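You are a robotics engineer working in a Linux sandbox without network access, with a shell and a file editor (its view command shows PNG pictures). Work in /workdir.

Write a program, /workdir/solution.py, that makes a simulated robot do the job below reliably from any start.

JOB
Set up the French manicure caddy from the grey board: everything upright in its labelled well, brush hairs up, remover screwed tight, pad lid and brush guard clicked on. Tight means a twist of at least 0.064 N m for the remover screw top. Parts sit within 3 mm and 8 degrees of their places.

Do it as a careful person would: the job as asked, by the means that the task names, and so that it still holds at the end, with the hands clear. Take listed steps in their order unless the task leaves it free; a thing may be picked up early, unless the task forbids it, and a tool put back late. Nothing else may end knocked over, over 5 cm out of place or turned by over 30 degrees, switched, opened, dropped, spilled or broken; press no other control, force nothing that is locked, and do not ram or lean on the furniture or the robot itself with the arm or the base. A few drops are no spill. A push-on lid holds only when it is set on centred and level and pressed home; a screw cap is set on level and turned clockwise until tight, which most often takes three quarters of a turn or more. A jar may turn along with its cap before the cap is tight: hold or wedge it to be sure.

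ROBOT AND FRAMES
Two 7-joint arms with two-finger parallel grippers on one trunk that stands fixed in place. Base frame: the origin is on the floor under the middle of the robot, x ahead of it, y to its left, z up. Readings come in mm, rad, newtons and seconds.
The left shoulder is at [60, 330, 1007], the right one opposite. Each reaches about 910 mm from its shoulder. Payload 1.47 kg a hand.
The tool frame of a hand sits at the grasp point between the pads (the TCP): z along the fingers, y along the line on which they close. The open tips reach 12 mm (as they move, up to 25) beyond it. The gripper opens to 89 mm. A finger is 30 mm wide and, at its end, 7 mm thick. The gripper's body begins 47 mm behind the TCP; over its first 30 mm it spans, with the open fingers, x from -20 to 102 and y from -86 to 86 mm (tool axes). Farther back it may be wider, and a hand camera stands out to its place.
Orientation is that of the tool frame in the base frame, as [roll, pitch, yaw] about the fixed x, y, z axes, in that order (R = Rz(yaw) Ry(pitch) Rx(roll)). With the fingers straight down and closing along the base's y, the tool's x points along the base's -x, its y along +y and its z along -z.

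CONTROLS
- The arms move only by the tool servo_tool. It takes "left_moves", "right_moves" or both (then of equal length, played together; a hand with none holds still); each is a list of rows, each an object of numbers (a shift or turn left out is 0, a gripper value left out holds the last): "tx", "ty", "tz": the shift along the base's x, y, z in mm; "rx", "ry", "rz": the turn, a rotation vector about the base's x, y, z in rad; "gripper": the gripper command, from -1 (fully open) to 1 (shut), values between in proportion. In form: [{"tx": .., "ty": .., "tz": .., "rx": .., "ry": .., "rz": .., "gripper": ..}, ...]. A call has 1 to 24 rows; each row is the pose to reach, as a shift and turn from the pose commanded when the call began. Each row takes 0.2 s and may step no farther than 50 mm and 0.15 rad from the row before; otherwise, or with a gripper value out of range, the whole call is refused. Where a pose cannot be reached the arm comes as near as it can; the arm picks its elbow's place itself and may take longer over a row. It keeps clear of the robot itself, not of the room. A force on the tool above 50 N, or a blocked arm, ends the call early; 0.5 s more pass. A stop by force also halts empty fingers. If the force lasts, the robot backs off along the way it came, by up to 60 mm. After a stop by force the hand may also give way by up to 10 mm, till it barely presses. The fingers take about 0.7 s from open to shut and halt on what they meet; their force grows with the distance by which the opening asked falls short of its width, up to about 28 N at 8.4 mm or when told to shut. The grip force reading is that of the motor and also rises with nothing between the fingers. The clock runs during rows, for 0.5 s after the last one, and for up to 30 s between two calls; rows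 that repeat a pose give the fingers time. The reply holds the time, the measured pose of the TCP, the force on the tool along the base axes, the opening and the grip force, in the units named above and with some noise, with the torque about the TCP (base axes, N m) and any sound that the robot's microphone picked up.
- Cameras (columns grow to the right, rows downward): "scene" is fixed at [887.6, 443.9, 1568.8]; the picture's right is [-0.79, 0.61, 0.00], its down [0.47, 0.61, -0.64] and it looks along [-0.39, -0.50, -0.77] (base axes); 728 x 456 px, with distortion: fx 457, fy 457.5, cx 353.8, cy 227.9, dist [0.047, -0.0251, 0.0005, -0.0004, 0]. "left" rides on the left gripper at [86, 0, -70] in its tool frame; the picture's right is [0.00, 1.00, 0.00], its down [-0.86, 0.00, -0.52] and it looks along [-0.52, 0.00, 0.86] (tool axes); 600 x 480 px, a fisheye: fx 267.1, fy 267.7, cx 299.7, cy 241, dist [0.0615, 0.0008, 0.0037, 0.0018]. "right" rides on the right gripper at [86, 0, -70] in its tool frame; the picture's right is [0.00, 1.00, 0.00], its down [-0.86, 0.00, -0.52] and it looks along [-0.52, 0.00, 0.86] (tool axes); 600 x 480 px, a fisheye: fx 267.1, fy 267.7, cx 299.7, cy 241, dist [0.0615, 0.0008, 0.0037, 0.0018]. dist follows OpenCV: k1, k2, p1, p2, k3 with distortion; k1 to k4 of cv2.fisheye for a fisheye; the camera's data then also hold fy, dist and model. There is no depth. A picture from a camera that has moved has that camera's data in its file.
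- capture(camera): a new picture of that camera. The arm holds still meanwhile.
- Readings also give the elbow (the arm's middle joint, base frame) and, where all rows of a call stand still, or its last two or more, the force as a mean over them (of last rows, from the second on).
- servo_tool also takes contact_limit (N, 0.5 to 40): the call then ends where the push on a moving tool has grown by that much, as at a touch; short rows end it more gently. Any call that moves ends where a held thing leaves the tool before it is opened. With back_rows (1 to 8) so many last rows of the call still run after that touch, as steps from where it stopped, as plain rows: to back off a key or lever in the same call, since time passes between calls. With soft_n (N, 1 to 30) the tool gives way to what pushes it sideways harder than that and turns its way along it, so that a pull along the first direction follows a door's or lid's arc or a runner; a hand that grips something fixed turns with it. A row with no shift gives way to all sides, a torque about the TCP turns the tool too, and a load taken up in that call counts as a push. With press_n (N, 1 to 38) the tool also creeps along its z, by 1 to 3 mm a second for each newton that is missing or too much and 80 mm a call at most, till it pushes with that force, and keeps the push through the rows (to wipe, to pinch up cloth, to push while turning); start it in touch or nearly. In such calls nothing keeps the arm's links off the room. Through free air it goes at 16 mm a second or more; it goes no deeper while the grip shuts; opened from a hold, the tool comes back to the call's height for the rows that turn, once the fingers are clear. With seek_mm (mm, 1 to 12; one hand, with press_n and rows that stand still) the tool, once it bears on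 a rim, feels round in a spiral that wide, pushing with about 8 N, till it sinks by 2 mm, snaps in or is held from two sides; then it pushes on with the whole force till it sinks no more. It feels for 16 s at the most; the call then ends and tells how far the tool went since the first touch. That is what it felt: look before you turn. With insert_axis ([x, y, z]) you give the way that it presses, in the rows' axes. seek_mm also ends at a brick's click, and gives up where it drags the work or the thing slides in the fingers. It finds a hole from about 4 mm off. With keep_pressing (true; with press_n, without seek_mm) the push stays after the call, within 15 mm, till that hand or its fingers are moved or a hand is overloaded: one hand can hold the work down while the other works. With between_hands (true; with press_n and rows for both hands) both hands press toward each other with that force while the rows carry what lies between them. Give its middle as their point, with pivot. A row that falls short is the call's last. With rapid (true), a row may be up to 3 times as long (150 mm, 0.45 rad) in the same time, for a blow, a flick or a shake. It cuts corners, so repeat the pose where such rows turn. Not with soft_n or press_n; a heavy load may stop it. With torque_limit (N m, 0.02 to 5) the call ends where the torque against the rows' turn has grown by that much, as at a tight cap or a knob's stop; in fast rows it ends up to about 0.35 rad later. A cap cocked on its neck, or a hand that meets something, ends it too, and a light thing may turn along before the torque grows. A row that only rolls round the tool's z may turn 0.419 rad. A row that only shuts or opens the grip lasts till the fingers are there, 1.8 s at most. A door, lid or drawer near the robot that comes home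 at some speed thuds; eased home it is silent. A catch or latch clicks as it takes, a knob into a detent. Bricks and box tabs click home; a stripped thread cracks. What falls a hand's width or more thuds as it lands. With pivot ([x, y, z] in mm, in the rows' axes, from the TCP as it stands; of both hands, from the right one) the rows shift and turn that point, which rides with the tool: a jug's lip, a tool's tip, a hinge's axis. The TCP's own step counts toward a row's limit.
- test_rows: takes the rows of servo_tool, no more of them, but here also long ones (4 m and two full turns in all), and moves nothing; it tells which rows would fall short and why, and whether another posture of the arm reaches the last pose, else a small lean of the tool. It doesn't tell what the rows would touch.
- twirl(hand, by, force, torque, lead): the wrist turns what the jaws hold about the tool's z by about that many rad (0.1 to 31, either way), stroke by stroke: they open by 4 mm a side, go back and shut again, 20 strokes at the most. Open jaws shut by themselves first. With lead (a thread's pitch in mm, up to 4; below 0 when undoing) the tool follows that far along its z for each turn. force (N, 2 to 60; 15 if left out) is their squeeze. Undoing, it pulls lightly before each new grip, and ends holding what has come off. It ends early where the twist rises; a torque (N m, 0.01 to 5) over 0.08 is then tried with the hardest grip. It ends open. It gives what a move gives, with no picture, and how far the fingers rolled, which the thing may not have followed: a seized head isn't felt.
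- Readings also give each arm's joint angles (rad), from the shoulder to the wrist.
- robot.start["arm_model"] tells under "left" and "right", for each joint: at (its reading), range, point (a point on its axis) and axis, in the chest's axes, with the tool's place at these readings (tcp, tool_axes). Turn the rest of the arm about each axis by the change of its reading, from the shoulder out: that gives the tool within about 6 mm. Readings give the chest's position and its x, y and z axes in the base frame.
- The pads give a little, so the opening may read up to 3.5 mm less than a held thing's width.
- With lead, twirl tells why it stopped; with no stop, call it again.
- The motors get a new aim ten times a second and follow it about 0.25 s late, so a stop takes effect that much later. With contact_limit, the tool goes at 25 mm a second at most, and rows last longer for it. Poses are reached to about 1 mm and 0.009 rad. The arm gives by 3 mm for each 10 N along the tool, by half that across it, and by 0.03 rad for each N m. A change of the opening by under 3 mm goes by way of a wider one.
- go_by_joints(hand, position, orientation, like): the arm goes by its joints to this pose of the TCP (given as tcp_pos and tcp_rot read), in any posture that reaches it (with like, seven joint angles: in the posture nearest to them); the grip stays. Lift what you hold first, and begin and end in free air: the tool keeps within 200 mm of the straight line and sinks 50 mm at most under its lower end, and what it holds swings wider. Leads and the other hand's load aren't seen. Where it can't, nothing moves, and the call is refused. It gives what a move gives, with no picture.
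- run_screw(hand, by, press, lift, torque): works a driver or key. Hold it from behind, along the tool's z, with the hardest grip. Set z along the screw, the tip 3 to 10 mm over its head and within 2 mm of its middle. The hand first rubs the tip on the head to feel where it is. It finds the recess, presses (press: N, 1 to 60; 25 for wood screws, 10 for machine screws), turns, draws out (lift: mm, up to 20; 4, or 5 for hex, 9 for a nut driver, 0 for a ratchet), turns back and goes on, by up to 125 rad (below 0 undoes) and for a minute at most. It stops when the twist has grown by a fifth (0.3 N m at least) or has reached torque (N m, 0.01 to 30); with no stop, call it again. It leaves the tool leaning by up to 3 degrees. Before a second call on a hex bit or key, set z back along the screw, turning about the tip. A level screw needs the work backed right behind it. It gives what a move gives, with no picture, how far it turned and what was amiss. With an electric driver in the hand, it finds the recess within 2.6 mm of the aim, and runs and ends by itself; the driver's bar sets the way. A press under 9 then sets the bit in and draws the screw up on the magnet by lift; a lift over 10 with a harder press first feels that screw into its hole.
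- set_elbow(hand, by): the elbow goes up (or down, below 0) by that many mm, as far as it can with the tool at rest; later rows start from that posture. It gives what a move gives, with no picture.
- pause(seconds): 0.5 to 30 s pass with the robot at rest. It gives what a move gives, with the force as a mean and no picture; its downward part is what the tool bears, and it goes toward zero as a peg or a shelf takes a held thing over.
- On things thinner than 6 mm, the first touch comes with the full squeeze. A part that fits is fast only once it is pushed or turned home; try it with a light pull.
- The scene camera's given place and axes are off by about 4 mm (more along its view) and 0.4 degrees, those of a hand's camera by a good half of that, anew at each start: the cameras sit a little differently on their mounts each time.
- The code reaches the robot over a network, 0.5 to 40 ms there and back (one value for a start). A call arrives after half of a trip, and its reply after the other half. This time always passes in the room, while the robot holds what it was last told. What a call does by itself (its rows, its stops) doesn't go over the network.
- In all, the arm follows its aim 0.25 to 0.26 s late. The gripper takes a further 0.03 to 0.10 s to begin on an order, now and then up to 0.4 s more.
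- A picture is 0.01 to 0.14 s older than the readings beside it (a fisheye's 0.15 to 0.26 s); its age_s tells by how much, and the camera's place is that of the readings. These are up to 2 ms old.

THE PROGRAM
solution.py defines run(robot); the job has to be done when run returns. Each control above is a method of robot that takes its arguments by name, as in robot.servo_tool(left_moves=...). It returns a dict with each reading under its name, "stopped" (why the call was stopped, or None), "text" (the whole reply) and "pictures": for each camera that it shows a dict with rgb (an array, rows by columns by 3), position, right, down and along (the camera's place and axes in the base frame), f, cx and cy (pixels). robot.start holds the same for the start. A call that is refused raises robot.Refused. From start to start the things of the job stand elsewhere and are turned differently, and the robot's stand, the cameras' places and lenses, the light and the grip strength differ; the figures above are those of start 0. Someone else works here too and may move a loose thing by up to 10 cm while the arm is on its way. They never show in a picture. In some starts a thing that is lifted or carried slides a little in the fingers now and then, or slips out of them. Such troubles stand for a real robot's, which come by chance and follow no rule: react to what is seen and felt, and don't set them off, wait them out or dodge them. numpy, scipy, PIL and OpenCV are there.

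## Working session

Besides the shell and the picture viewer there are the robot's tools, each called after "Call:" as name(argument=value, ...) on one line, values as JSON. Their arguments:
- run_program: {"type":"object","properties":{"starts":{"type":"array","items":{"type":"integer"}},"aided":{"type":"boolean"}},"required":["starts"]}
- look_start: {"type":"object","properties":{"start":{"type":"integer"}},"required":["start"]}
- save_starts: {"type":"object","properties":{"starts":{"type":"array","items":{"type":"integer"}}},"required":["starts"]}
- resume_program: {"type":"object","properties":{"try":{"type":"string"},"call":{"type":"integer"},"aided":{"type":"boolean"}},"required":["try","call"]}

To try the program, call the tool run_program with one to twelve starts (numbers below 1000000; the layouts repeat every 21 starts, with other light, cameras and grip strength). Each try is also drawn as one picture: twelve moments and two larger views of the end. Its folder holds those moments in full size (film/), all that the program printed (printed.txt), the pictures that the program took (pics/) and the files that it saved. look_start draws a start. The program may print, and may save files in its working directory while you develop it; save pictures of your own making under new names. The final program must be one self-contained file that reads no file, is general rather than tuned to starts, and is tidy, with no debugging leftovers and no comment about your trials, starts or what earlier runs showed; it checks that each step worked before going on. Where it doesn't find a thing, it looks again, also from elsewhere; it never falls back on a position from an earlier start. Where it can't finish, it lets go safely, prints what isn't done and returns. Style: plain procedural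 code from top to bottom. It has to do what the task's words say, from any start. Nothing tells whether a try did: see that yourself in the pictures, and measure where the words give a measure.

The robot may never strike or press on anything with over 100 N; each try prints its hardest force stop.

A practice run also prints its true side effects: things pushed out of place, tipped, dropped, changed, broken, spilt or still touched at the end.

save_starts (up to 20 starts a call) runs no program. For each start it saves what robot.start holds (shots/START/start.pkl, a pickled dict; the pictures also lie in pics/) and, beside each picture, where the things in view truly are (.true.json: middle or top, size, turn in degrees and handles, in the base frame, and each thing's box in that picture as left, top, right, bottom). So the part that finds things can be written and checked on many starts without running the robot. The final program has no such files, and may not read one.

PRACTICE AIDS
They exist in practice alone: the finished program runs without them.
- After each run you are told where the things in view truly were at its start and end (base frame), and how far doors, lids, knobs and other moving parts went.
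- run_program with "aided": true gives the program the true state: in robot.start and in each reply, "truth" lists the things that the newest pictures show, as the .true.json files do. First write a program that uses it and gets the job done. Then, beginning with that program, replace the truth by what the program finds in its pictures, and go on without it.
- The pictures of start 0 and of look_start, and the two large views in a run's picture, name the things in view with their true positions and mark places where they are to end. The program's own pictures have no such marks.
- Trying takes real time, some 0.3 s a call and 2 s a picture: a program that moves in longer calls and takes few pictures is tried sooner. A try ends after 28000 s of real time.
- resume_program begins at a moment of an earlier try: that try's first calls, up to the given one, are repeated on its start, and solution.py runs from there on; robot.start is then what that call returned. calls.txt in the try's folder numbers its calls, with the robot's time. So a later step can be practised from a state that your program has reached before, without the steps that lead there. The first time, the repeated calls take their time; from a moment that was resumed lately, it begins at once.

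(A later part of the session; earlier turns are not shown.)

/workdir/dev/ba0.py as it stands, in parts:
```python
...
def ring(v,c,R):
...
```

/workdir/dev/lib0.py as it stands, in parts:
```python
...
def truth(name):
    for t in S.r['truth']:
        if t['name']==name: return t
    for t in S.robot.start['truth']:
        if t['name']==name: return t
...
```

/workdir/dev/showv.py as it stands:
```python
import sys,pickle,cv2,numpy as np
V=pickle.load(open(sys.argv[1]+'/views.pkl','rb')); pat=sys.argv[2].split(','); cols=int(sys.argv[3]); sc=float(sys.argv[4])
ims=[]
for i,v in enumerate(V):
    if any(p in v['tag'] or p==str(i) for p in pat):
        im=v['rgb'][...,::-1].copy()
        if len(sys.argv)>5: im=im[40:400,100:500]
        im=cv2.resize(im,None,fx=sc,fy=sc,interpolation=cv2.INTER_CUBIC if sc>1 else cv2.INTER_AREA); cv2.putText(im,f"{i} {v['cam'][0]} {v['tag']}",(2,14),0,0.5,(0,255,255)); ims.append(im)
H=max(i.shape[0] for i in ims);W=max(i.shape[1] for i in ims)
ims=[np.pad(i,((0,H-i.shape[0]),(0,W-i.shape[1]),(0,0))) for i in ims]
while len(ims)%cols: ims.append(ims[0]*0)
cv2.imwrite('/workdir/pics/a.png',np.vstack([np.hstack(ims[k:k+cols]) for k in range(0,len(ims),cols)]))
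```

```bash
cd /workdir; for d in runs/011*; do echo $d; cut -c1-200 $d/printed.txt; done; du -sh runs/011*; df -h . | tail -1
```

```text
runs/011_start21
128.8
real 227.44923782348633
runs/011_start22
#6 t9.0 ERR 5.3 0.003 left p[430.9, 195.7, 1047.3] F[1.0, 0.6, -0.6] M[0.05, 0.02, 0.02] w89.0 g0.1  
#8 t10.5 ERR 7.4 0.007 left p[329.5, 424.5, 1024.2] F[0.2, -0.1, 0.0] M[0.02, 0.0, 0.02] w89.0 g0.0  
#9 t12.0 ERR 4.2 0.006 right p[443.2, 89.5, 928.6] F[0.4, 0.7, -0.4] M[0.01, -0.03, 0.0] w88.7 g0.0  
#56 t56.0 ERR 6.2 0.003 right p[327.2, -415.3, 1027.0] F[0.2, -0.8, 0.1] M[0.02, 0.0, 0.0] w50.0 g0.0  
#57 t57.7 ERR 4.1 0.008 left p[441.6, 105.3, 928.3] F[-0.1, 0.5, -0.7] M[-0.02, 0.03, -0.01] w89.0 g0.0  
#61 t61.7 ERR 4.6 0.011 left p[547.7, 99.6, 919.5] F[-0.6, -0.3, 0.1] M[-0.02, -0.03, 0.0] w89.0 g0.1  
#63 t64.5 ERR 4.4 0.006 left p[549.7, 99.6, 918.4] F[0.7, -1.4, 0.1] M[0.02, -0.01, 0.01] w89.0 g0.1  
#65 t66.4 ERR 4.8 0.010 left p[549.7, 100.4, 919.0] F[0.5, 0.5, 0.2] M[-0.02, 0.0, 0.0] w89.0 g0.0  
#67 t67.8 ERR 5.3 0.006 left p[495.9, 251.2, 941.8] F[0.3, 0.0, 0.2] M[0.0, 0.01, 0.02] w89.0 g0.0  
#69 t69.1 ERR 4.3 0.008 left p[490.4, 387.1, 935.5] F[-0.8, -0.1, 0.5] M[0.01, -0.01, -0.02] w89.0 g0.1  
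#77 t74.7 ERR 4.1 0.009 left p[358.6, 216.9, 913.1] F[-0.7, -0.8, -0.1] M[-0.03, 0.02, -0.01] w89.0 g0.1  
#85 t81.5 ERR 4.2 0.009 left p[459.3, 338.4, 915.3] F[0.2, 0.2, 0.6] M[-0.03, -0.03, 0.03] w50.0 g0.1  
#92 t91.0 ERR 4.1 0.009 left p[383.8, 159.2, 914.1] F[-0.4, 0.0, -0.4] M[-0.02, -0.04, 0.0] w50.0 g0.0  
#110 t112.4 ERR 4.3 0.010 left p[464.7, 412.4, 915.5] F[0.3, -0.2, 0.3] M[-0.01, -0.01, -0.05] w50.0 g0.0  
125.0
real 228.9284589290619
runs/011_start23
#6 t8.9 ERR 5.5 0.005 left p[435.5, 195.7, 1042.7] F[-0.7, 0.2, 0.1] M[-0.01, -0.01, -0.03] w88.8 g0.1  
#8 t10.4 ERR 5.5 0.003 left p[326.1, 422.3, 1033.1] F[-0.3, -0.2, -0.7] M[0.0, 0.01, -0.03] w88.8 g0.1  
#51 t52.0 ERR 5.7 0.006 left p[441.6, 64.2, 928.9] F[-0.4, -0.4, 0.5] M[0.01, 0.0, -0.01] w88.8 g0.1  
#57 t58.9 ERR 5.4 0.006 left p[547.6, 47.0, 910.5] F[0.3, -0.5, -0.1] M[0.0, 0.0, -0.01] w88.8 g0.0  
#92 t91.3 ERR 4.4 0.006 left p[406.3, 111.4, 911.3] F[0.0, -0.2, -0.3] M[0.02, -0.02, 0.03] w50.2 g0.1  
125.2
real 199.38952445983887
runs/011_start25
131.6
real 203.95103526115417
runs/011_start26
#4 t7.4 ERR 5.0 0.004 right p[432.4, -195.1, 1044.7] F[0.6, 0.4, -0.3] M[0.01, 0.01, -0.04] w88.8 g0.0  
#9 t12.0 ERR 4.8 0.003 right p[591.9, 36.6, 928.7] F[0.0, 0.0, -0.4] M[0.03, -0.02, 0.01] w88.8 g0.1  
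#11 t13.7 ERR 5.2 0.007 right p[554.4, 49.5, 902.2] F[0.5, 0.2, 0.1] M[-0.01, 0.01, -0.01] w88.8 g0.1  
#21 t23.8 ERR 4.6 0.008 right p[643.2, -243.0, 934.5] F[-0.6, -0.4, -0.7] M[0.0, 0.0, 0.02] w88.8 g0.0  
#39 t38.4 ERR 4.2 0.003 right p[554.0, -314.7, 872.9] F[-0.2, -0.2, -0.6] M[0.03, -0.03, 0.01] w50.2 g0.0  
#49 t48.6 ERR 5.1 0.000 right p[571.6, -108.0, 925.4] F[-0.5, -0.6, 0.5] M[0.01, 0.02, 0.01] w50.2 g0.2  
#65 t68.1 ERR 5.1 0.003 left p[637.3, 480.2, 937.7] F[0.2, 1.0, 0.7] M[0.02, 0.02, -0.01] w88.5 g0.1  
#67 t69.7 ERR 4.1 0.006 left p[513.7, 450.8, 916.2] F[-0.3, 1.2, -0.5] M[-0.04, 0.02, 0.0] w88.5 g0.0  
#69 t71.8 ERR 4.4 0.005 left p[513.3, 312.5, 916.5] F[-0.8, 0.2, 0.5] M[-0.02, -0.01, 0.01] w88.5 g0.0  
#71 t73.1 ERR 7.4 0.004 left p[516.7, 172.2, 916.6] F[-0.2, -0.6, 0.2] M[0.01, 0.04, -0.02] w88.5 g0.1  
#79 t82.0 ERR 4.1 0.000 left p[650.2, 423.1, 914.1] F[0.4, -0.2, -0.3] M[-0.01, -0.02, 0.0] w50.1 g0.0  
#92 t97.9 ERR 4.2 0.007 left p[532.2, 252.9, 913.6] F[0.0, 0.1, 0.7] M[0.0, 0.01, 0.0] w50.1 g0.1  
#93 t99.0 ERR 4.0 0.005 left p[532.1, 253.4, 899.1] F[0.7, -0.1, 0.5] M[-0.02, 0.05, -0.02] w50.1 g0.0  
#109 t117.3 ERR 4.7 0.001 left p[516.6, 12.2, 911.9] F[-0.6, -0.1, 0.8] M[0.03, -0.02, 0.03] w50.1 g0.1  
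#116 t126.5 ERR 4.3 0.004 left p[566.5, 241.6, 914.0] F[0.6, -0.4, 0.1] M[0.02, -0.03, -0.01] w50.1 g0.1  
#122 t132.7 ERR 4.1 0.008 left p[328.4, 416.3, 1030.8] F[-0.2, -0.3, 0.9] M[-0.03, 0.03, 0.02] w50.1 g0.0  
132.7
real 232.01635336875916
runs/011_start27
#6 t9.9 ERR 4.7 0.002 left p[429.9, 197.6, 1047.5] F[0.5, 0.1, 0.0] M[0.0, 0.0, 0.02] w88.8 g0.1  
#8 t12.2 ERR 8.2 0.003 left p[329.2, 414.2, 1035.7] F[0.1, -0.3, 0.0] M[0.02, 0.0, -0.02] w88.8 g0.1  
#21 t26.2 ERR 5.4 0.003 right p[544.2, -285.3, 940.0] F[-0.8, -0.1, -0.3] M[0.01, -0.01, 0.01] w88.8 g0.0  
#23 t27.8 ERR 7.3 0.003 right p[540.7, -436.9, 939.4] F[0.8, 0.7, -0.2] M[0.02, -0.04, -0.01] w88.8 g0.1  
#27 t30.6 ERR 6.7 0.003 right p[411.8, -253.7, 914.8] F[-0.7, -0.5, -0.3] M[0.04, 0.01, 0.02] w88.8 g0.0  
#32 t34.1 ERR 4.5 0.006 right p[438.3, -125.2, 912.4] F[0.5, -0.3, 0.0] M[0.02, 0.03, 0.02] w49.8 g0.0  
#33 t35.2 ERR 5.0 0.006 right p[436.7, -125.5, 927.7] F[0.3, 0.0, 0.2] M[0.03, -0.01, 0.02] w49.8 g0.1  
#35 t38.0 ERR 5.9 0.005 right p[437.4, -126.8, 911.7] F[0.2, -0.9, 0.3] M[0.03, -0.01, -0.02] w49.8 g0.0  
#38 t40.4 ERR 4.1 0.008 right p[629.7, -178.2, 914.5] F[-0.9, -0.7, 0.1] M[0.0, 0.0, -0.03] w49.8 g0.0  
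#43 t45.4 ERR 4.1 0.002 right p[629.0, -180.8, 917.9] F[0.1, -1.0, 0.8] M[0.0, -0.01, 0.01] w49.8 g0.2  
#56 t60.3 ERR 5.0 0.005 right p[332.2, -416.5, 1027.2] F[0.0, -0.2, 0.3] M[0.01, -0.04, -0.03] w49.8 g0.0  
#57 t62.3 ERR 6.4 0.007 left p[488.9, 16.0, 924.2] F[0.8, 0.3, 0.3] M[-0.03, 0.0, -0.02] w88.8 g0.0  
#59 t64.3 ERR 4.2 0.007 left p[455.4, -5.0, 896.3] F[0.3, -0.2, -0.1] M[-0.01, 0.03, 0.0] w88.8 g0.1  
#61 t67.7 ERR 5.2 0.009 left p[598.8, 0.2, 910.1] F[-0.1, -0.1, 0.4] M[0.01, 0.01, 0.01] w88.8 g0.1  
#67 t73.8 ERR 5.1 0.003 left p[546.0, 151.1, 934.4] F[0.3, 0.4, -0.2] M[-0.01, -0.01, 0.0] w88.8 g0.2  
#71 t76.8 ERR 8.2 0.005 left p[544.9, 423.1, 941.7] F[0.2, 0.1, -0.4] M[0.0, -0.02, 0.01] w88.8 g0.1  
#75 t79.5 ERR 8.6 0.004 left p[403.2, 265.4, 914.3] F[-0.1, 0.7, -0.4] M[-0.01, 0.0, 0.02] w88.8 g0.1  
#77 t80.9 ERR 4.8 0.002 left p[411.8, 116.6, 918.2] F[0.7, 0.4, -1.0] M[0.0, -0.04, 0.02] w88.8 g0.1  
#79 t81.7 ERR 4.0 0.002 left p[413.9, 114.5, 917.7] F[0.1, -0.7, -0.2] M[0.03, -0.04, 0.0] w88.8 g0.2  
#80 t84.0 ERR 5.3 0.004 left p[572.4, 402.2, 920.0] F[0.1, -0.3, -0.4] M[-0.03, -0.02, -0.03] w50.2 g0.1  
#86 t90.7 ERR 4.3 0.009 left p[546.3, 373.1, 911.1] F[0.5, -0.8, 0.3] M[0.03, -0.01, 0.01] w50.2 g0.0  
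#87 t91.8 ERR 4.1 0.004 left p[546.8, 372.4, 890.9] F[-0.8, 0.5, -0.6] M[0.01, 0.03, 0.0] w50.2 g0.0  
#91 t96.2 ERR 5.6 0.000 left p[546.4, 370.5, 910.8] F[-0.1, -0.3, -0.8] M[-0.01, 0.02, 0.01] w50.2 g0.0  
#92 t97.3 ERR 5.8 0.008 left p[602.2, 222.4, 915.2] F[-0.3, 0.6, -1.3] M[-0.09, 0.03, 0.0] w50.2 g0.0  
#104 t110.3 ERR 4.1 0.008 left p[420.1, 141.1, 914.8] F[0.5, -0.7, 1.1] M[0.0, 0.0, 0.01] w50.2 g0.1  
#105 t111.6 ERR 5.9 0.007 left p[418.7, 140.1, 859.8] F[-0.5, -1.1, 0.1] M[0.02, 0.01, 0.01] w50.2 g0.0  
#109 t115.2 ERR 5.9 0.004 left p[427.8, 149.2, 919.3] F[-0.4, 0.8, -0.5] M[-0.01, 0.02, 0.04] w50.2 g0.0  
#121 t127.5 ERR 4.2 0.008 left p[471.4, 192.3, 926.2] F[-0.2, -0.7, 0.2] M[-0.06, 0.01, -0.02] w50.2 g0.1  
#122 t129.0 ERR 7.7 0.004 left p[332.1, 412.7, 1028.6] F[-0.1, -0.4, 0.1] M[0.02, 0.0, 0.02] w50.2 g0.1  
129.0
real 229.45843505859375
runs/011_start28
#4 t7.4 ERR 4.1 0.002 right p[432.6, -197.4, 1042.3] F[-0.6, 0.6, 0.2] M[0.0, 0.0, 0.01] w89.0 g0.1  
#43 t45.3 ERR 5.8 0.001 right p[496.9, -17.0, 915.7] F[0.0, -0.1, 0.0] M[-0.01, -0.05, -0.01] w49.9 g0.1  
#44 t46.9 ERR 6.1 0.005 right p[635.0, -209.2, 917.0] F[0.2, -0.3, 0.5] M[0.02, -0.02, 0.0] w49.9 g0.1  
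#56 t61.0 ERR 5.8 0.005 right p[688.9, -190.1, 909.6] F[0.2, 0.3, -0.4] M[0.01, 0.03, 0.03] w49.9 g0.1  
#62 t68.2 ERR 4.4 0.004 right p[329.2, -424.3, 1030.0] F[0.8, -0.5, -0.1] M[0.0, 0.0, -0.02] w49.9 g0.0  
#63 t70.1 ERR 6.2 0.006 left p[534.8, 109.6, 925.3] F[-0.9, 0.6, 0.0] M[0.02, -0.03, 0.0] w88.7 g0.1  
#67 t75.8 ERR 7.1 0.005 left p[653.2, 96.8, 916.3] F[0.3, -0.1, -0.3] M[-0.02, -0.04, -0.01] w88.7 g0.0  
#75 t83.1 ERR 4.3 0.005 left p[592.6, 392.4, 934.4] F[0.0, -0.4, 0.1] M[0.02, 0.04, 0.0] w88.7 g0.1  
#79 t86.0 ERR 6.5 0.003 left p[457.5, 504.4, 911.3] F[-0.5, -0.3, -0.1] M[-0.04, 0.02, -0.01] w88.7 g0.0  
#81 t87.3 ERR 4.3 0.003 left p[461.5, 357.6, 918.7] F[-0.1, 0.0, 0.0] M[-0.01, 0.0, -0.02] w88.7 g0.1  
#83 t88.6 ERR 4.3 0.003 left p[460.4, 218.2, 919.4] F[-0.1, 0.2, -0.3] M[-0.01, -0.03, 0.05] w88.7 g0.1  
#86 t91.2 ERR 5.5 0.006 left p[648.5, 301.2, 917.6] F[-0.7, 0.1, -0.2] M[0.0, -0.01, -0.01] w50.1 g0.0  
#104 t109.2 ERR 5.6 0.008 left p[498.6, 142.6, 914.2] F[-0.3, -0.7, -0.6] M[0.1, -0.04, -0.02] w50.1 g0.1  
#107 t113.0 ERR 7.3 0.004 left p[508.8, 150.3, 885.8] F[-0.5, 0.2, -1.1] M[-0.02, 0.0, 0.03] w50.1 g0.0  
#122 t127.6 ERR 4.9 0.004 left p[327.2, 420.8, 1033.9] F[-0.5, 0.5, -1.2] M[0.0, -0.02, -0.03] w50.1 g0.1  
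127.6
real 197.54998898506165
runs/011_start29
#6 t8.7 ERR 4.4 0.005 left p[429.2, 201.5, 1045.0] F[-0.2, -0.1, 0.2] M[-0.03, 0.01, 0.01] w88.9 g0.1  
#9 t12.2 ERR 6.0 0.004 right p[395.1, 81.0, 928.0] F[0.2, -0.4, -0.5] M[-0.02, 0.0, 0.0] w88.7 g0.1  
#11 t13.8 ERR 5.0 0.006 right p[351.0, 109.4, 897.6] F[-0.2, -0.2, 0.7] M[-0.01, 0.02, 0.02] w88.7 g0.0  
#13 t16.3 ERR 5.1 0.006 right p[495.2, 103.8, 912.2] F[0.3, -0.2, -1.1] M[-0.02, 0.01, 0.03] w88.7 g0.1  
#25 t26.7 ERR 21.1 0.063 right p[330.2, -303.2, 919.5] F[-1.2, 0.4, -0.1] M[0.02, 0.03, 0.01] w88.7 g0.1  right hand out of reach, approached as far as the arm can: row 2 (row 2: the arm would meet th
#27 t27.9 ERR 107.1 0.049 right p[325.4, -265.9, 918.2] F[0.7, -0.4, -0.3] M[0.02, 0.02, 0.02] w88.7 g0.0  right hand out of reach, approached as far as the arm can: row 1 (row 1: the arm would meet t
#33 t33.0 ERR 5.0 0.004 right p[539.0, -297.3, 875.4] F[-0.3, -0.1, 0.3] M[-0.01, -0.02, -0.01] w49.9 g0.1  
#75 t75.5 ERR 93.3 0.007 left p[311.5, 453.3, 914.5] F[0.7, 0.2, 0.7] M[0.02, 0.03, 0.0] w88.9 g0.1  left hand out of reach, approached as far as the arm can: row 1 (row 1: the arm would meet the robo
#77 t76.7 ERR 208.4 0.006 left p[309.9, 428.4, 913.5] F[0.1, 0.2, -0.2] M[-0.04, 0.02, -0.01] w88.9 g0.1  left hand out of reach, approached as far as the arm can: row 1 (row 1: the arm would meet the
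#86 t85.0 ERR 5.4 0.004 left p[547.8, 380.6, 920.1] F[0.6, 0.5, -0.1] M[-0.01, 0.03, 0.04] w49.9 g0.1  
#91 t89.7 ERR 5.1 0.002 left p[547.7, 375.6, 910.4] F[1.1, -0.3, 0.0] M[0.03, 0.0, -0.01] w49.9 g0.1  
121.3
real 198.12843489646912
63M	runs/011_start21
63M	runs/011_start22
64M	runs/011_start23
63M	runs/011_start25
64M	runs/011_start26
62M	runs/011_start27
63M	runs/011_start28
62M	runs/011_start29
/dev/vda        252G  2.3G   79G   3% /
```

```bash
cd /workdir; python3 dev/showv.py runs/011_start27 'overview,survey' 5 0.66
```

```text
(no output)
```

View /workdir/pics/a.png

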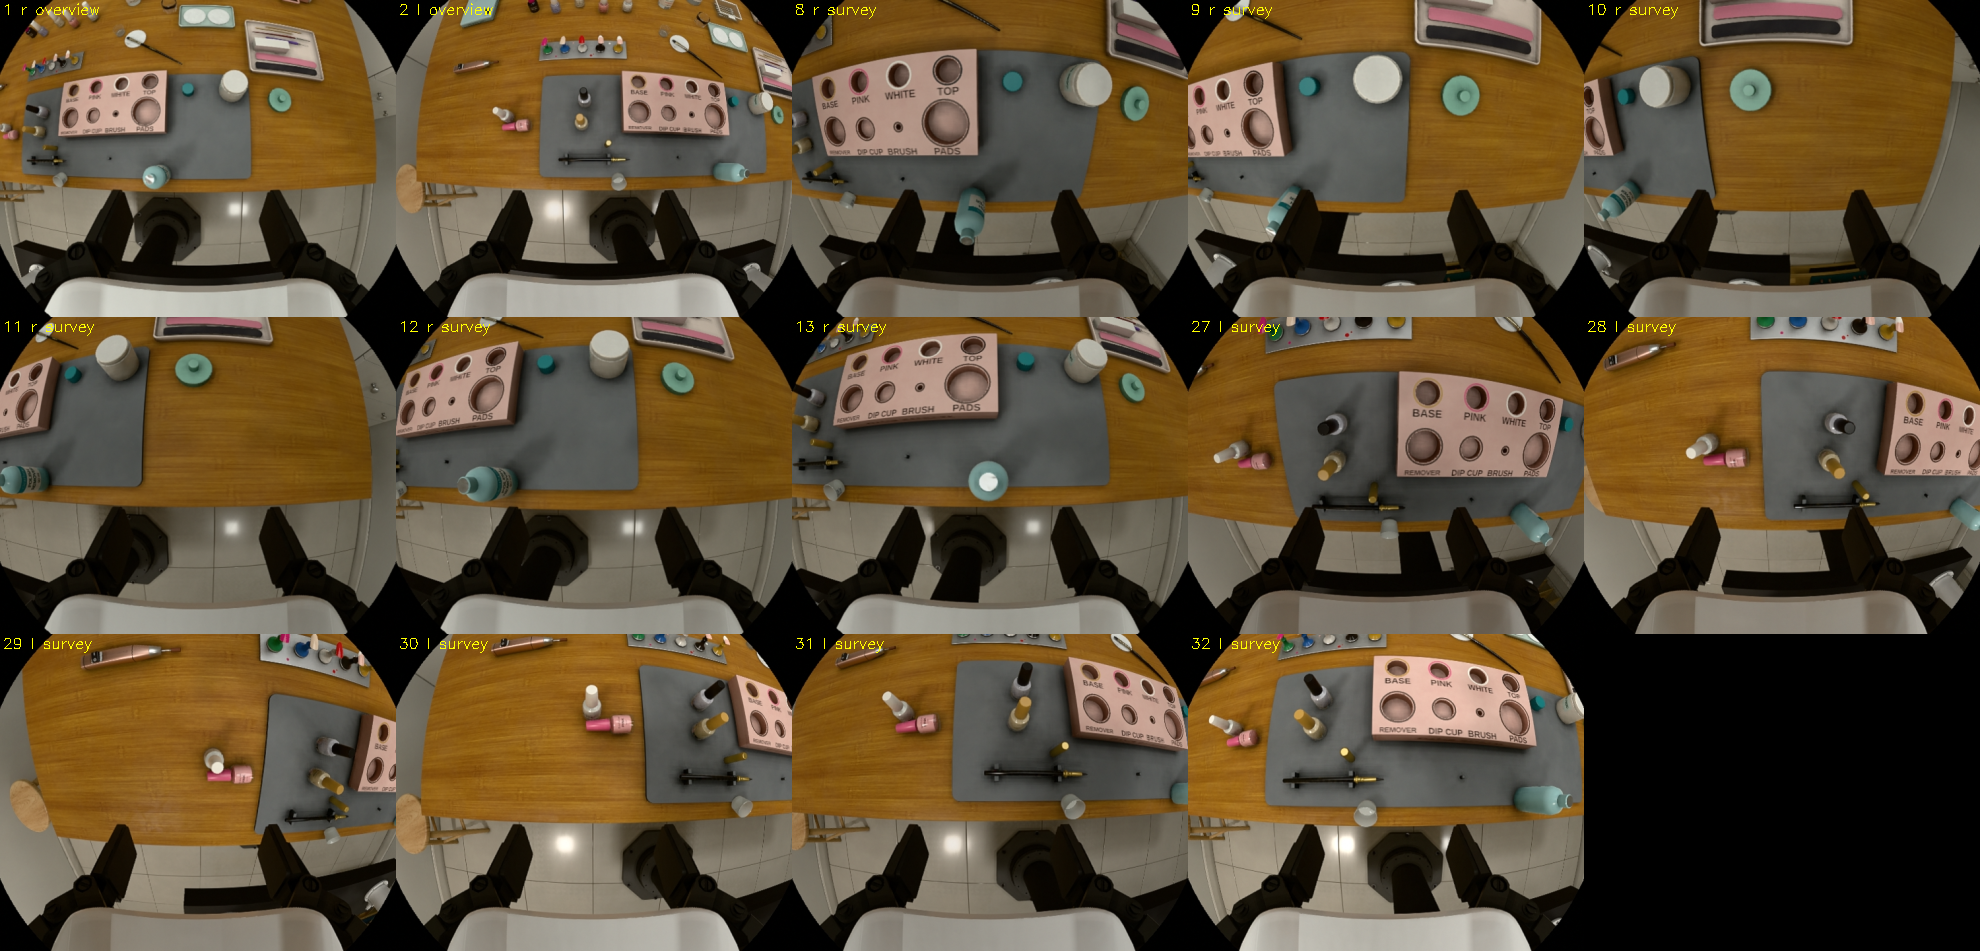

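```bash
mkdir -p /workdir/src; cd /workdir; cat > src/10_base.py <<'E'
"""Sets up the French manicure caddy with two arms and their hand cameras.

Lengths are in mm, angles in rad. Every part is a solid of revolution; its place is
(foot, axis): the middle of its underside and the direction from there to its top.
"""
from types import SimpleNamespace

import cv2
import numpy as np
from scipy import ndimage
from scipy.spatial.transform import Rotation

UP = np.array([0.0, 0.0, 1.0])
HANDS = ("left", "right")
SIDE = {"left": 1, "right": -1}
OTHER = {"left": "right", "right": "left"}
SHOULDER = {"left": np.array([60.0, 330.0, 1007.0]), "right": np.array([60.0, -330.0, 1007.0])}
FINGERS_DOWN = np.diag([1.0, -1.0, -1.0])
CAMERA_AT = np.array([86.0, 0.0, -70.0])
CAMERA_AXES = np.array([[0, 1, 0], [-0.8562, 0, -0.5166], [-0.5166, 0, 0.8562]]).T
FULLY_OPEN = 89.0

# The caddy's frame has its origin in the middle of the top face, x away from the robot.
CADDY_HALF = np.array([68.0, 135.0])
BOARD_MIDDLE, BOARD_HALF = np.array([-47.0, 0.0]), np.array([120.0, 320.0])
BOARD_Z, TABLE_Z = -30.0, -36.0

# Wells: x, y, depth, outer radius of the printed ring.
WELLS = {
    "base coat": (43.0, 99.0, 16.0, 18.6),
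    "pink polish": (43.0, 33.0, 16.0, 18.6),
    "white polish": (43.0, -33.0, 16.0, 18.6),
    "top coat": (43.0, -99.0, 16.0, 18.6),
    "remover": (-26.0, 100.0, 16.0, 25.0),
    "dip cup": (-26.0, 33.0, 8.5, 18.15),
    "brush": (-26.0, -25.0, 24.0, 7.5),
    "pad tub": (-24.0, -93.0, 16.0, 32.0),
}

S = SimpleNamespace()


# ---------------------------------------------------------------- geometry

def unit(v):
    return v / np.maximum(np.linalg.norm(v, axis=-1, keepdims=True), 1e-9)


def turn(vector):
    return Rotation.from_rotvec(vector).as_matrix()


def wrap(angle):
    return (angle + np.pi) % (2 * np.pi) - np.pi


def heading(angle):
    return np.stack([np.cos(angle), np.sin(angle), np.zeros_like(angle)], -1)


def grid(*ranges):
    return np.stack(np.meshgrid(*ranges, indexing="ij"), -1)


def from_caddy(points, caddy=None):
    caddy = S.caddy if caddy is None else caddy
    return np.asarray(points, float) @ turn(caddy[3] * UP).T + caddy[:3]


def to_caddy(points):
    return (points - S.caddy[:3]) @ turn(S.caddy[3] * UP)


def finger_reach(width):
    """How far the fingertips stand beyond the TCP at this opening."""
    return np.sqrt(55.0 ** 2 - (35.46 - (FULLY_OPEN - width) / 2) ** 2) - 30.0


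def gripper_boxes(width):
    """The gripper as boxes (x, y and z ranges) in the tool frame; the camera comes last."""
    tip, half = finger_reach(width), width / 2
    boxes = []
    for x, inner, outer, back, front in [(15, half, half + 7.5, tip - 9, tip),
                                         (15, half, half + 14, tip - 40, tip - 9),
                                         (15, half + 4, half + 30, tip - 62, tip - 40),
                                         (18, 15, max(half + 38, 60), -80, tip - 62)]:
        boxes += [(-x, x, inner, outer, back, front), (-x, x, -outer, -inner, back, front)]
    return boxes + [(-22, 22, -52, 52, -110, -49), (-36, 36, -55, 55, -160, -105),
                    (-62, -20, -18, 18, -120, -76), (-46, 46, -46, 46, -290, -150),
                    (20, 102, -14, 14, -120, -72), (68, 102, -20, 20, -95, -47)]


def box_points(box, spacing):
    """Points on the faces of a box."""
    ranges = [np.linspace(a, b, int(np.ceil((b - a) / spacing)) + 1) for a, b in np.reshape(box, (3, 2))]
    points = grid(*ranges)
    on_face = np.ones(points.shape[:3], bool)
    on_face[1:-1, 1:-1, 1:-1] = False
    return points[on_face]
E
cat > src/20_view.py <<'E'


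# ---------------------------------------------------------------- pictures

def mount_camera(view, error):
    """Sets the camera's place from the tool's pose and the error of its mount."""
    position, rotation = view.tool
    view.eye = position + rotation @ (CAMERA_AT + error[:3])
    view.axes = rotation @ turn(error[3:] / 1000) @ CAMERA_AXES


def project(view, points):
    """Fisheye projection of points in the base frame to pixels."""
    local = (points - view.eye) @ view.axes
    radius = np.hypot(local[..., 0], local[..., 1]) + 1e-9
    angle = np.arctan2(radius, local[..., 2])
    square, k = angle * angle, view.dist
    scale = angle * (1 + square * (k[0] + square * (k[1] + square * (k[2] + square * k[3])))) / radius
    return local[..., :2] * scale[..., None] * view.focal + view.centre


def sample(image, pixels):
    """Interpolated values of an image at pixels of any shape; zero outside of it."""
    flat = pixels.reshape(-1, 2).astype(np.float32)
    padded = np.resize(flat, (len(flat) // 1024 + 1, 1024, 2)) if len(flat) else np.zeros((1, 1024, 2), np.float32)
    values = cv2.remap(image, padded, None, cv2.INTER_LINEAR)
    return values.reshape((-1,) + image.shape[2:])[:len(flat)].reshape(pixels.shape[:-1] + image.shape[2:])


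def make_view(picture, hand, tools, widths):
    """A picture with its camera and a mask of the pixels that no gripper hides."""
    view = SimpleNamespace(hand=hand, tool=tools[hand], image=picture["rgb"].astype(np.float32),
                           focal=np.array([picture["f"], picture["fy"]]), dist=picture["dist"],
                           centre=np.array([picture["cx"], picture["cy"]]))
    mount_camera(view, S.mount[hand])
    rows, columns = np.indices(view.image.shape[:2])
    free = (np.hypot(columns - view.centre[0], rows - view.centre[1]) < 1.2 * view.focal[0]).astype(np.uint8)
    free[:3], free[-3:], free[:, :3], free[:, -3:] = 0, 0, 0, 0
    for side in HANDS:
        position, rotation = tools[side]
        for box in gripper_boxes(widths[side])[:9 if side == hand else None]:
            points = position + box_points(box, 25) @ rotation.T
            points = points[unit(points - view.eye) @ view.axes[:, 2] > 0]
            if len(points) > 2:
                cv2.fillConvexPoly(free, cv2.convexHull(np.int32(project(view, points))), 0)
    view.free = cv2.erode(free, np.ones((5, 5), np.uint8)).astype(np.float32)
    return view


def find_edges(view, points, tangents, outward, reach, known=None):
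    """Looks across a modelled outline for edges, within reach pixels of it.

    With known, only edges count where the picture turns away from that colour on the way
    outward. Returns the edges' pixels, the outline's normals and the edges' contrast.
    """
    pixels = project(view, points)
    along = unit(project(view, points + 0.2 * tangents) - pixels)
    normal = along[:, ::-1] * [1, -1]
    normal *= np.sign(((project(view, points + 0.2 * outward) - pixels) * normal).sum(1) + 1e-12)[:, None]
    steps = np.arange(-reach - 1, reach + 1.01, 0.5)
    across = pixels[:, None] + normal[:, None] * steps[:, None]
    colours = sum(sample(view.image, across + shift * along[:, None]) for shift in (-1, 0, 1)) / 3
    if known is None:
        slope = np.linalg.norm(colours[:, 2:] - colours[:, :-2], axis=2)
    else:
        apart = np.linalg.norm(colours - known, axis=2)
        slope = apart[:, 2:] - apart[:, :-2]
    slope = slope / (np.linalg.norm(colours[:, 1:-1], axis=2).mean(1, keepdims=True) + 60)
    before, here, after = slope[:, :-2], slope[:, 1:-1], slope[:, 2:]
    steps = steps[2:-2]
    merit = np.where((here >= before) & (here > after) & (here > 0), here, 0)
    best = np.argmax(np.sqrt(merit) * np.exp(-0.7 * (steps / reach) ** 2), axis=1)
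    index = np.arange(len(points)), best
    bend = np.maximum(2 * here[index] - before[index] - after[index], 1e-6)
    offset = steps[best] + np.clip(0.25 * (after[index] - before[index]) / bend, -0.25, 0.25)
    found = pixels + normal * offset[:, None]
    return found, normal, merit[index] * (sample(view.free, found) > 0.99)


def fit_edges(start, spread, observe, reaches):
    """Fits parameters so that an outline lies on the pictures' edges.

    observe(x, reach) gives a function from parameters to pixels, and what find_edges gives.
    spread tells how far each parameter is expected to lie from start. Returns the
    parameters and the share of the outline that lies on an edge.
    """
    x, support = np.array(start, float), 0.0
    stiffness = 1 / np.square(spread)
    nudges = np.diag(np.minimum(spread, 1) * 1e-3)
    for reach in reaches:
        predict, found, normal, contrast = observe(x, reach)
        if len(found) < 8:
            return x, 0.0
        pixels = predict(x)
        miss = ((pixels - found) * normal).sum(1)
        slopes = np.stack([((predict(x + n) - pixels) * normal).sum(1) / n.sum() for n in nudges], 1)
        trust = np.clip(contrast / 0.04, 0, 1) ** 2
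        step = np.zeros_like(x)
        for scale in (0.6, 0.35, 0.2, 0.2):
            weight = trust / (1 + ((miss + slopes @ step) / (scale * reach)) ** 2) ** 2
            weighted = slopes.T * weight
            step = -np.linalg.solve(weighted @ slopes + np.diag(stiffness), weighted @ miss + stiffness * (x - start))
        x = x + step
        support = np.mean(trust * np.exp(-((miss + slopes @ step) / 0.9) ** 2))
    return x, support
E
cat > src/30_caddy.py <<'E'


# ---------------------------------------------------------------- the caddy

def caddy_outline():
    """Points, tangents and the way out of the pink, for the top's rim and the printed rings."""
    rows = []
    for x, y, _, radius in WELLS.values():
        angles = np.linspace(0, 2 * np.pi, int(radius * 1.2) + 6, endpoint=False)
        rows += [(np.array([x, y, 0]) + radius * way, np.cross(UP, way), -way) for way in heading(angles)]
    for way in heading(np.arange(4) * np.pi / 2):
        along = np.cross(UP, way)
        depth, length = abs(way[:2] @ CADDY_HALF), abs(along[:2] @ CADDY_HALF)
        rows += [(depth * way + at * along, along, way) for at in np.arange(4 - length, length - 3, 8)]
    return [np.array(column) for column in zip(*rows)]


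def caddy_picture(places):
    """How the caddy on its board looks from above, at points in its frame."""
    picture = np.zeros(places.shape[:2] + (3,), np.float32) + (135, 88, 25)
    picture[(np.abs(places - BOARD_MIDDLE) < BOARD_HALF).all(-1)] = (95, 98, 100)
    picture[(np.abs(places) < CADDY_HALF).all(-1)] = (200, 160, 150)
    for x, y, _, radius in WELLS.values():
        picture[np.linalg.norm(places - (x, y), axis=-1) < radius - 1] = (125, 92, 85)
    return picture


def spot_caddy(view):
    """The rough place and turn of the caddy in a picture, and how well it matches (up to 1)."""
    best = (None, 0.0)
    span = np.arange(-152, 153, 4.0)
    xs, ys = np.arange(150, 1050, 4.0), np.arange(-550, 550, 4.0)
    for height in np.arange(736, 870, 20):
        pixels = project(view, grid(xs, ys, [height])[:, :, 0])
        above = np.log(sample(view.image, pixels) + 20)
        for yaw in np.arange(-0.8, 0.81, 0.08):
            places = grid(span[14:-14], span) @ turn(yaw * UP)[:2, :2]
            match = cv2.matchTemplate(above, np.log(caddy_picture(places) + 20), cv2.TM_CCOEFF_NORMED)
            i, j = np.unravel_index(match.argmax(), match.shape)
            if match[i, j] > best[1]:
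                best = (np.array([xs[i] - span[14], ys[j] - span[0], height, yaw]), match[i, j])
    return best


def caddy_edges(view, caddy, reach):
    """The points of the caddy's outline that this view shows, and the edges found near them."""
    points, tangents, outward = caddy_outline()
    world, rotation = from_caddy(points, caddy), turn(caddy[3] * UP)
    pixels = project(view, world)
    seen = (sample(view.free, pixels) > 0.99) & (unit(view.eye - world)[:, 2] > 0.3)
    seen &= ~hidden(view.eye, world, S.places)
    if reach > 4:
        seen &= (np.abs(points[:, :2]) > CADDY_HALF - 1).any(1)
    if not seen.any():
        return points[seen], np.zeros((0, 2)), np.zeros((0, 2)), np.zeros(0)
    tangents, outward = tangents[seen] @ rotation.T, outward[seen] @ rotation.T
    pink = np.median(sample(view.image, project(view, world[seen] - 4 * outward)), axis=0)
    return (points[seen],) + find_edges(view, world[seen], tangents, outward, reach, pink)


def fit_caddy(views, spread, reaches, mount_spread=None):
    """Refines the caddy's place and, with mount_spread, the cameras' mounts. Returns the support."""
    def mounted(x):
        if mount_spread is not None:
            for view in views:
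                mount_camera(view, x[4:].reshape(2, 6)[HANDS.index(view.hand)])

    def observe(x, reach):
        mounted(x)
        points, found, normal, contrast = zip(*[caddy_edges(view, x[:4], reach) for view in views])

        def predict(y):
            mounted(y)
            return np.concatenate([project(view, from_caddy(p, y[:4])) for view, p in zip(views, points)])
        return predict, np.concatenate(found), np.concatenate(normal), np.concatenate(contrast)

    start = S.caddy
    if mount_spread is not None:
        start = np.concatenate([start] + [S.mount[hand] for hand in HANDS])
        spread = np.concatenate([spread, mount_spread, mount_spread])
    x, support = fit_edges(start, spread, observe, reaches)
    if support > 0.3:
        S.caddy = x[:4]
        if mount_spread is not None:
            S.mount = dict(zip(HANDS, x[4:].reshape(2, 6)))
    mounted(np.concatenate([S.caddy] + [S.mount[hand] for hand in HANDS]))
    return support
E
cat > src/40_parts.py <<'E'


def hidden(eye, points, places):
    return np.zeros(len(points), bool)
E
cat > dev/build.py <<'E'
import glob
open('/workdir/prog.py','w').write(''.join(open(f).read() for f in sorted(glob.glob('/workdir/src/*.py'))))
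E
cat > dev/data.py <<'E'
import sys,pickle,json,glob,os; sys.path[:0]=['/workdir','/workdir/dev']
exec(open('/workdir/dev/build.py').read())
import prog; from prog import *
np.set_printoptions(suppress=True,precision=2,linewidth=170)
NAME={'new white polish':'white polish','new pink polish':'pink polish','new top coat':'top coat','new base coat':'base coat','new remover':'remover','remover screw top':'screw top','pad tub':'pad tub','pad tub lid':'pad lid','dip cup':'dip cup','brush guard':'brush guard','filbert brush':'brush'}
RUNS=sorted(glob.glob('/workdir/runs/01[12]_start*'))
def load(run,mode=1):
    S.mount={h:np.zeros(6) for h in HANDS}; S.places={}
    V=[]
    for d in pickle.load(open(run+'/views.pkl','rb')):
        if d['cam']=='scene': continue
        tools=dict(d['tcp'])
        if mode==0:
            R=np.array([d['right'],d['down'],d['along']]).T@CAMERA_AXES.T; R=Rotation.from_matrix(R).as_matrix()
            tools[d['cam']]=(d['position']-R@CAMERA_AT,R)
        v=make_view(d,d['cam'],tools,d['width']); v.tag=d['tag']; V.append(v)
    T=json.load(open(run+'/truth.json')) if os.path.exists(run+'/truth.json') else {}
    return V,{NAME.get(k,k):t for k,t in T.items()}
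def tile(ims,cols,out='/workdir/pics/a.png'):
    H=max(i.shape[0] for i in ims);W=max(i.shape[1] for i in ims)
    ims=[np.pad(i,((0,H-i.shape[0]),(0,W-i.shape[1]),(0,0))) for i in ims]
    while len(ims)%cols: ims.append(ims[0]*0)
    cv2.imwrite(out,np.vstack([np.hstack(ims[k:k+cols]) for k in range(0,len(ims),cols)]))
E
cat > dev/t_caddy.py <<'E'
from data import *
import time
for run in RUNS:
  for mode in (0,1):
    V,T=load(run,mode); c=np.array(T['caddy block']['centre'])+[0,0,15]
    t=time.time()
    if mode==0:
        sp=[spot_caddy(v) for v in V[:2]]; print(run[-8:],[(s[0]-np.r_[c,0],round(float(s[1]),2)) for s in sp],round(time.time()-t,1))
    S.caddy=max(sp,key=lambda s:s[1])[0]
    s0=fit_caddy(V[:2],np.array([10,10,20,.1]),(8,8,6,3)); c0=S.caddy-np.r_[c,0]
    cal=[v for v in V if v.tag in('cal','survey','overview')]
    s=fit_caddy(cal,np.array([5,5,5,.05]),(8,6,3,2,2),np.array([1,1,1,2,2,2.])*.5)
    keep=S.caddy.copy(); d=[]
    for v in V:
        S.caddy=keep.copy(); n=len(caddy_edges(v,keep,2)[0])
        if n>120: u=fit_caddy([v],np.array([2,2,2,.01]),(2,2)); d.append(np.r_[S.caddy-keep,u])
    d=np.array(d); d[:,3]*=1000
    print('  ',mode,'%.2f'%s0,c0,'%.2f'%s,(keep-np.r_[c,0])*[1,1,1,1000],S.mount['left'],S.mount['right'],'per view',d.std(0)[:4],d[:,4].min().round(2))
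E
cd dev; python3 t_caddy.py
```

```text
Traceback (most recent call last):
  File "/workdir/dev/t_caddy.py", line 8, in <module>
    sp=[spot_caddy(v) for v in V[:2]]; print(run[-8:],[(s[0]-np.r_[c,0],round(float(s[1]),2)) for s in sp],round(time.time()-t,1))
        ~~~~~~~~~~^^^
  File "/workdir/prog.py", line 242, in spot_caddy
    match = cv2.matchTemplate(above, np.log(caddy_picture(places) + 20), cv2.TM_CCOEFF_NORMED)
cv2.error: OpenCV(4.12.0) /io/opencv/modules/imgproc/src/templmatch.cpp:1168: error: (-215:Assertion failed) (depth == CV_8U || depth == CV_32F) && type == _templ.type() && _img.dims() <= 2 in function 'matchTemplate'
```

```bash
cd /workdir; sed -i 's/picture = np.zeros(places.shape\[:2\] + (3,), np.float32) + (135, 88, 25)/picture = np.full(places.shape[:2] + (3,), (135, 88, 25), np.float32)/' src/30_caddy.py; cd dev; python3 t_caddy.py
```

```text
_start21 [(array([-1.,  6.,  0., -0.]), 0.79), (array([-1., -2.,  0., -0.]), 0.75)] 3.1
   0 0.55 [-0.69  3.28  4.13 -0.  ] 0.77 [ 0.09 -0.57  0.66 -0.9 ] [-0.45 -0.47  1.03 -0.05  0.58 -1.02] [ 0.77  3.72 -0.45 -1.09 -1.71 -1.77] per view [0.51 0.7  0.65 1.62] 0.24
   1 0.49 [-0.35  3.98  4.05 -0.  ] 0.77 [-0.14 -0.18  0.3  -0.92] [-0.52 -0.82  1.15 -1.02 -0.14 -0.64] [ 0.21  3.34 -0.87 -2.84 -1.89 -1.03] per view [0.63 0.73 0.6  1.69] 0.24
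_start22 [(array([ 3., 10.,  0., -0.]), 0.77), (array([ 3.,  2.,  0., -0.]), 0.82)] 3.1
   0 0.64 [ 0.61  3.11  6.44 -0.  ] 0.74 [ 0.2  -0.12  1.07 -0.15] [-2.19  1.64  0.54  0.48 -0.86 -4.06] [-2.64  2.45  3.95 -1.44 -1.25  2.29] per view [0.65 0.84 0.6  1.6 ] 0.24
   1 0.63 [ 1.15  2.64  5.98 -0.  ] 0.77 [-0.02 -0.22  0.84 -0.72] [-2.62  2.18  0.56  1.29 -2.14 -2.93] [-2.9   2.68  3.44 -1.37 -1.24  2.44] per view [0.51 0.89 0.53 1.75] 0.2
_start23 [(array([-1.,  0.,  0., -0.]), 0.77), (array([ 3.,  4.,  0., -0.]), 0.77)] 2.7
   0 0.52 [-0.78  2.46 -0.65  0.  ] 0.78 [ 0.35 -0.1   0.62 -0.  ] [-1.94  0.42 -1.56 -2.73 -4.48 -2.41] [ 2.26  2.35 -3.02 -1.77  0.76  1.01] per view [0.4  0.67 0.63 1.17] 0.16
   1 0.50 [-0.38  2.65 -2.41  0.  ] 0.82 [ 0.08 -0.06  0.19 -0.15] [-2.93  0.91 -1.39 -2.86 -5.43 -1.98] [ 1.88  2.13 -3.5  -1.57  1.13  0.28] per view [0.52 0.59 0.9  0.98] 0.16
_start25 [(array([ 5.,  2.,  0., -0.]), 0.73), (array([-3., -2.,  0., -0.]), 0.77)] 3.1
   0 0.44 [-3.15 -1.18  1.94 -0.01] 0.73 [ 0.53 -0.29  0.36 -1.68] [ 2.44 -2.22 -4.49  3.92  0.37 -6.18] [-0.79 -0.46  1.99  1.53 -1.77 -3.72] per view [0.78 0.99 0.98 3.17] 0.14
   1 0.44 [-3.03 -0.74  2.21 -0.01] 0.75 [ 0.27 -0.25  0.15 -1.45] [ 2.25 -2.27 -4.46  3.61 -0.28 -4.51] [-1.52 -0.68  1.56  0.57 -1.48 -2.72] per view [0.87 0.99 1.04 2.76] 0.16
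_start26 [(array([ 5.,  8.,  0., -0.]), 0.71), (array([ 5., -4.,  0., -0.]), 0.71)] 3.4
   0 0.58 [-0.17 -0.18  9.89  0.  ] 0.76 [ 0.45 -0.29  1.3  -0.94] [-2.23 -0.75  2.2   2.6  -3.4   6.24] [-1.79 -0.73  4.36 -3.49 -2.01 -0.12] per view [0.45 0.69 0.58 1.42] 0.13
   1 0.61 [0.39 0.17 9.77 0.  ] 0.77 [ 0.28  0.07  1.02 -0.08] [-2.44 -1.08  2.32  1.9  -4.12  5.65] [-2.27 -0.79  3.9  -2.86 -1.87 -1.39] per view [0.41 0.53 0.5  1.36] 0.1
_start27 [(array([ 1.,  6.,  0., -0.]), 0.78), (array([-3.,  6.,  0., -0.]), 0.74)] 2.4
   0 0.52 [-0.45  3.69  0.87  0.  ] 0.80 [0.17 0.12 0.43 0.01] [ 1.42  0.73 -1.31 -2.01  1.22  0.42] [-1.    1.01  3.01 -3.13 -0.91  0.46] per view [0.51 0.53 0.75 1.55] 0.3
   1 0.49 [0.2  2.73 1.47 0.  ] 0.83 [-0.07  0.01  0.32  0.17] [ 1.25  0.77 -1.2  -1.38 -0.13 -0.35] [-1.51  1.15  2.35 -1.68 -1.19 -0.92] per view [0.55 0.45 0.72 1.47] 0.34
_start28 [(array([-1., -2.,  0., -0.]), 0.75), (array([ 3.,  2.,  0., -0.]), 0.81)] 2.5
   0 0.43 [ 1.69 -0.36 -3.04 -0.02] 0.74 [ 0.38  0.09  0.27 -0.74] [-1.49  1.35  0.94 -2.8  -1.66 -2.04] [ 2.19 -3.36 -2.11 -2.84  0.43 -1.76] per view [0.69 0.94 0.66 2.75] 0.14
   1 0.49 [ 1.22 -1.65 -2.91 -0.01] 0.76 [ 0.09 -0.12 -0.05 -1.34] [-1.9   1.41  1.11 -2.02 -1.77 -3.42] [ 1.55 -3.23 -2.71 -1.81  0.59 -2.91] per view [0.5  0.91 0.66 1.77] 0.16
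_start29 [(array([ 1.,  2.,  0., -0.]), 0.81), (array([-3.,  2.,  0., -0.]), 0.81)] 3.3
   0 0.56 [-0.65  1.41 -0.11 -0.01] 0.76 [-0.07 -0.43  0.42 -0.63] [ 1.48  2.23 -0.23  1.69 -0.68 -4.34] [-0.05  0.82  0.71  0.97 -1.03 -1.6 ] per view [0.62 0.4  0.49 1.56] 0.34
   1 0.67 [ 0.72  1.32  0.34 -0.01] 0.79 [ 0.06 -0.2   0.15 -0.64] [ 0.68  2.22 -0.38  1.18 -1.08 -4.54] [-0.43  0.68  0.2   0.04 -1.2  -2.34] per view [1.01 0.45 0.56 2.4 ] 0.36
```

```bash
cd /workdir/dev; cat > t2.py <<'E'
from data import *
run=RUNS[3]
V,T=load(run,1); c=np.array(T['caddy block']['centre'])+[0,0,15]
S.caddy=np.r_[c,0]
cal=[v for v in V if v.tag in('cal','survey','overview')]
s=fit_caddy(cal,np.array([5,5,5,.05]),(8,6,3,2,2),np.array([1,1,1,2,2,2.])*.5)
keep=S.caddy.copy(); ims=[]
for i,v in enumerate(V):
    mount_camera(v,S.mount[v.hand])
    S.caddy=keep.copy(); pts,f,n,ct=caddy_edges(v,keep,2)
    if len(pts)>120:
        u=fit_caddy([v],np.array([2,2,2,.01]),(2,2)); print(i,v.tag[:9],len(pts),(S.caddy-keep)*[1,1,1,1000],round(u,2))
    if i in (2,4,5,8):
        im=cv2.resize(np.uint8(v.image[...,::-1]*(0.5+0.5*v.free[...,None])),None,fx=2,fy=2,interpolation=cv2.INTER_CUBIC)
        uv=project(v,from_caddy(pts,keep))
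        for a,b,k in zip(uv,f,ct):
            cv2.circle(im,tuple(np.int32(a*2+1)),1,(0,255,0),-1); cv2.circle(im,tuple(np.int32(b*2+1)),1,(255,0,0) if k>.04 else (0,0,255),-1)
        ims.append(im[60:760,100:1100])
tile(ims,2)
E
python3 t2.py
```

```text
0 overview 334 [0.02 0.44 0.06 0.23] 0.82
1 overview 334 [ 0.21 -0.37  0.14  0.39] 0.85
2 cal 334 [-0.21  0.3   0.48  0.52] 0.93
3 cal 318 [ 0.24 -0.45  0.15 -0.91] 0.92
4 cal 304 [ 0.08 -0.07 -0.55  0.43] 0.9
5 cal 312 [-0.19 -0.    0.37 -1.78] 0.91
6 cal 233 [-0.17 -0.02  0.01  0.15] 0.88
7 survey 334 [-1.1   0.72 -0.89  1.78] 0.92
8 survey 253 [ 0.29  1.45 -0.45  0.92] 0.94
10 survey 151 [ 0.33 -0.14  0.37 -0.01] 0.88
11 survey 311 [-0.26 -0.05 -0.05  0.98] 0.9
12 survey 334 [ 0.23 -0.28  0.14 -0.73] 0.93
13 B new rem 256 [-0.23  0.75 -0.77  0.32] 0.87
14 A new rem 221 [-0.07  0.29 -0.63 -1.25] 0.93
17 B pad tub 330 [ 0.07  1.13 -0.64 -0.96] 0.8
21 B brush g 167 [-0.2   0.05 -0.85  1.9 ] 0.77
23 cal 334 [ 0.83  0.28 -0.23  1.5 ] 0.93
24 cal 331 [ 0.3  -0.36 -0.32 -0.44] 0.89
25 cal 333 [ 0.46  1.24 -0.31  2.27] 0.93
26 cal 321 [ 0.27  0.32 -0.77 -1.43] 0.93
27 cal 332 [-0.55  0.21 -0.83 -1.71] 0.91
28 survey 334 [ 0.75  1.35 -1.03  4.59] 0.95
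29 survey 254 [-0.8  -1.13 -0.83 -1.1 ] 0.94
31 survey 165 [-0.26  0.87 -0.03 -0.49] 0.84
32 survey 324 [-0.13 -0.06  0.08 -0.32] 0.89
33 survey 334 [ 0.19 -0.08 -0.52  1.31] 0.93
34 B new whi 177 [-0.63 -0.12 -0.43 -3.17] 0.83
35 A new whi 224 [-0.31 -0.18 -0.46  1.08] 0.89
36 B new pin 255 [-0.19 -0.51 -0.47 -0.05] 0.91
37 A new pin 152 [-0.53 -0.12 -0.37  0.89] 0.92
39 A new top 248 [-0.01  0.12 -0.42  0.71] 0.88
41 A new bas 127 [-0.31 -0.02 -0.46  4.13] 0.82
42 B dip cup 265 [-0.35  0.04 -0.07 -0.09] 0.86
44 B filbert 296 [-0.52  0.02 -0.47 -0.86] 0.86
```

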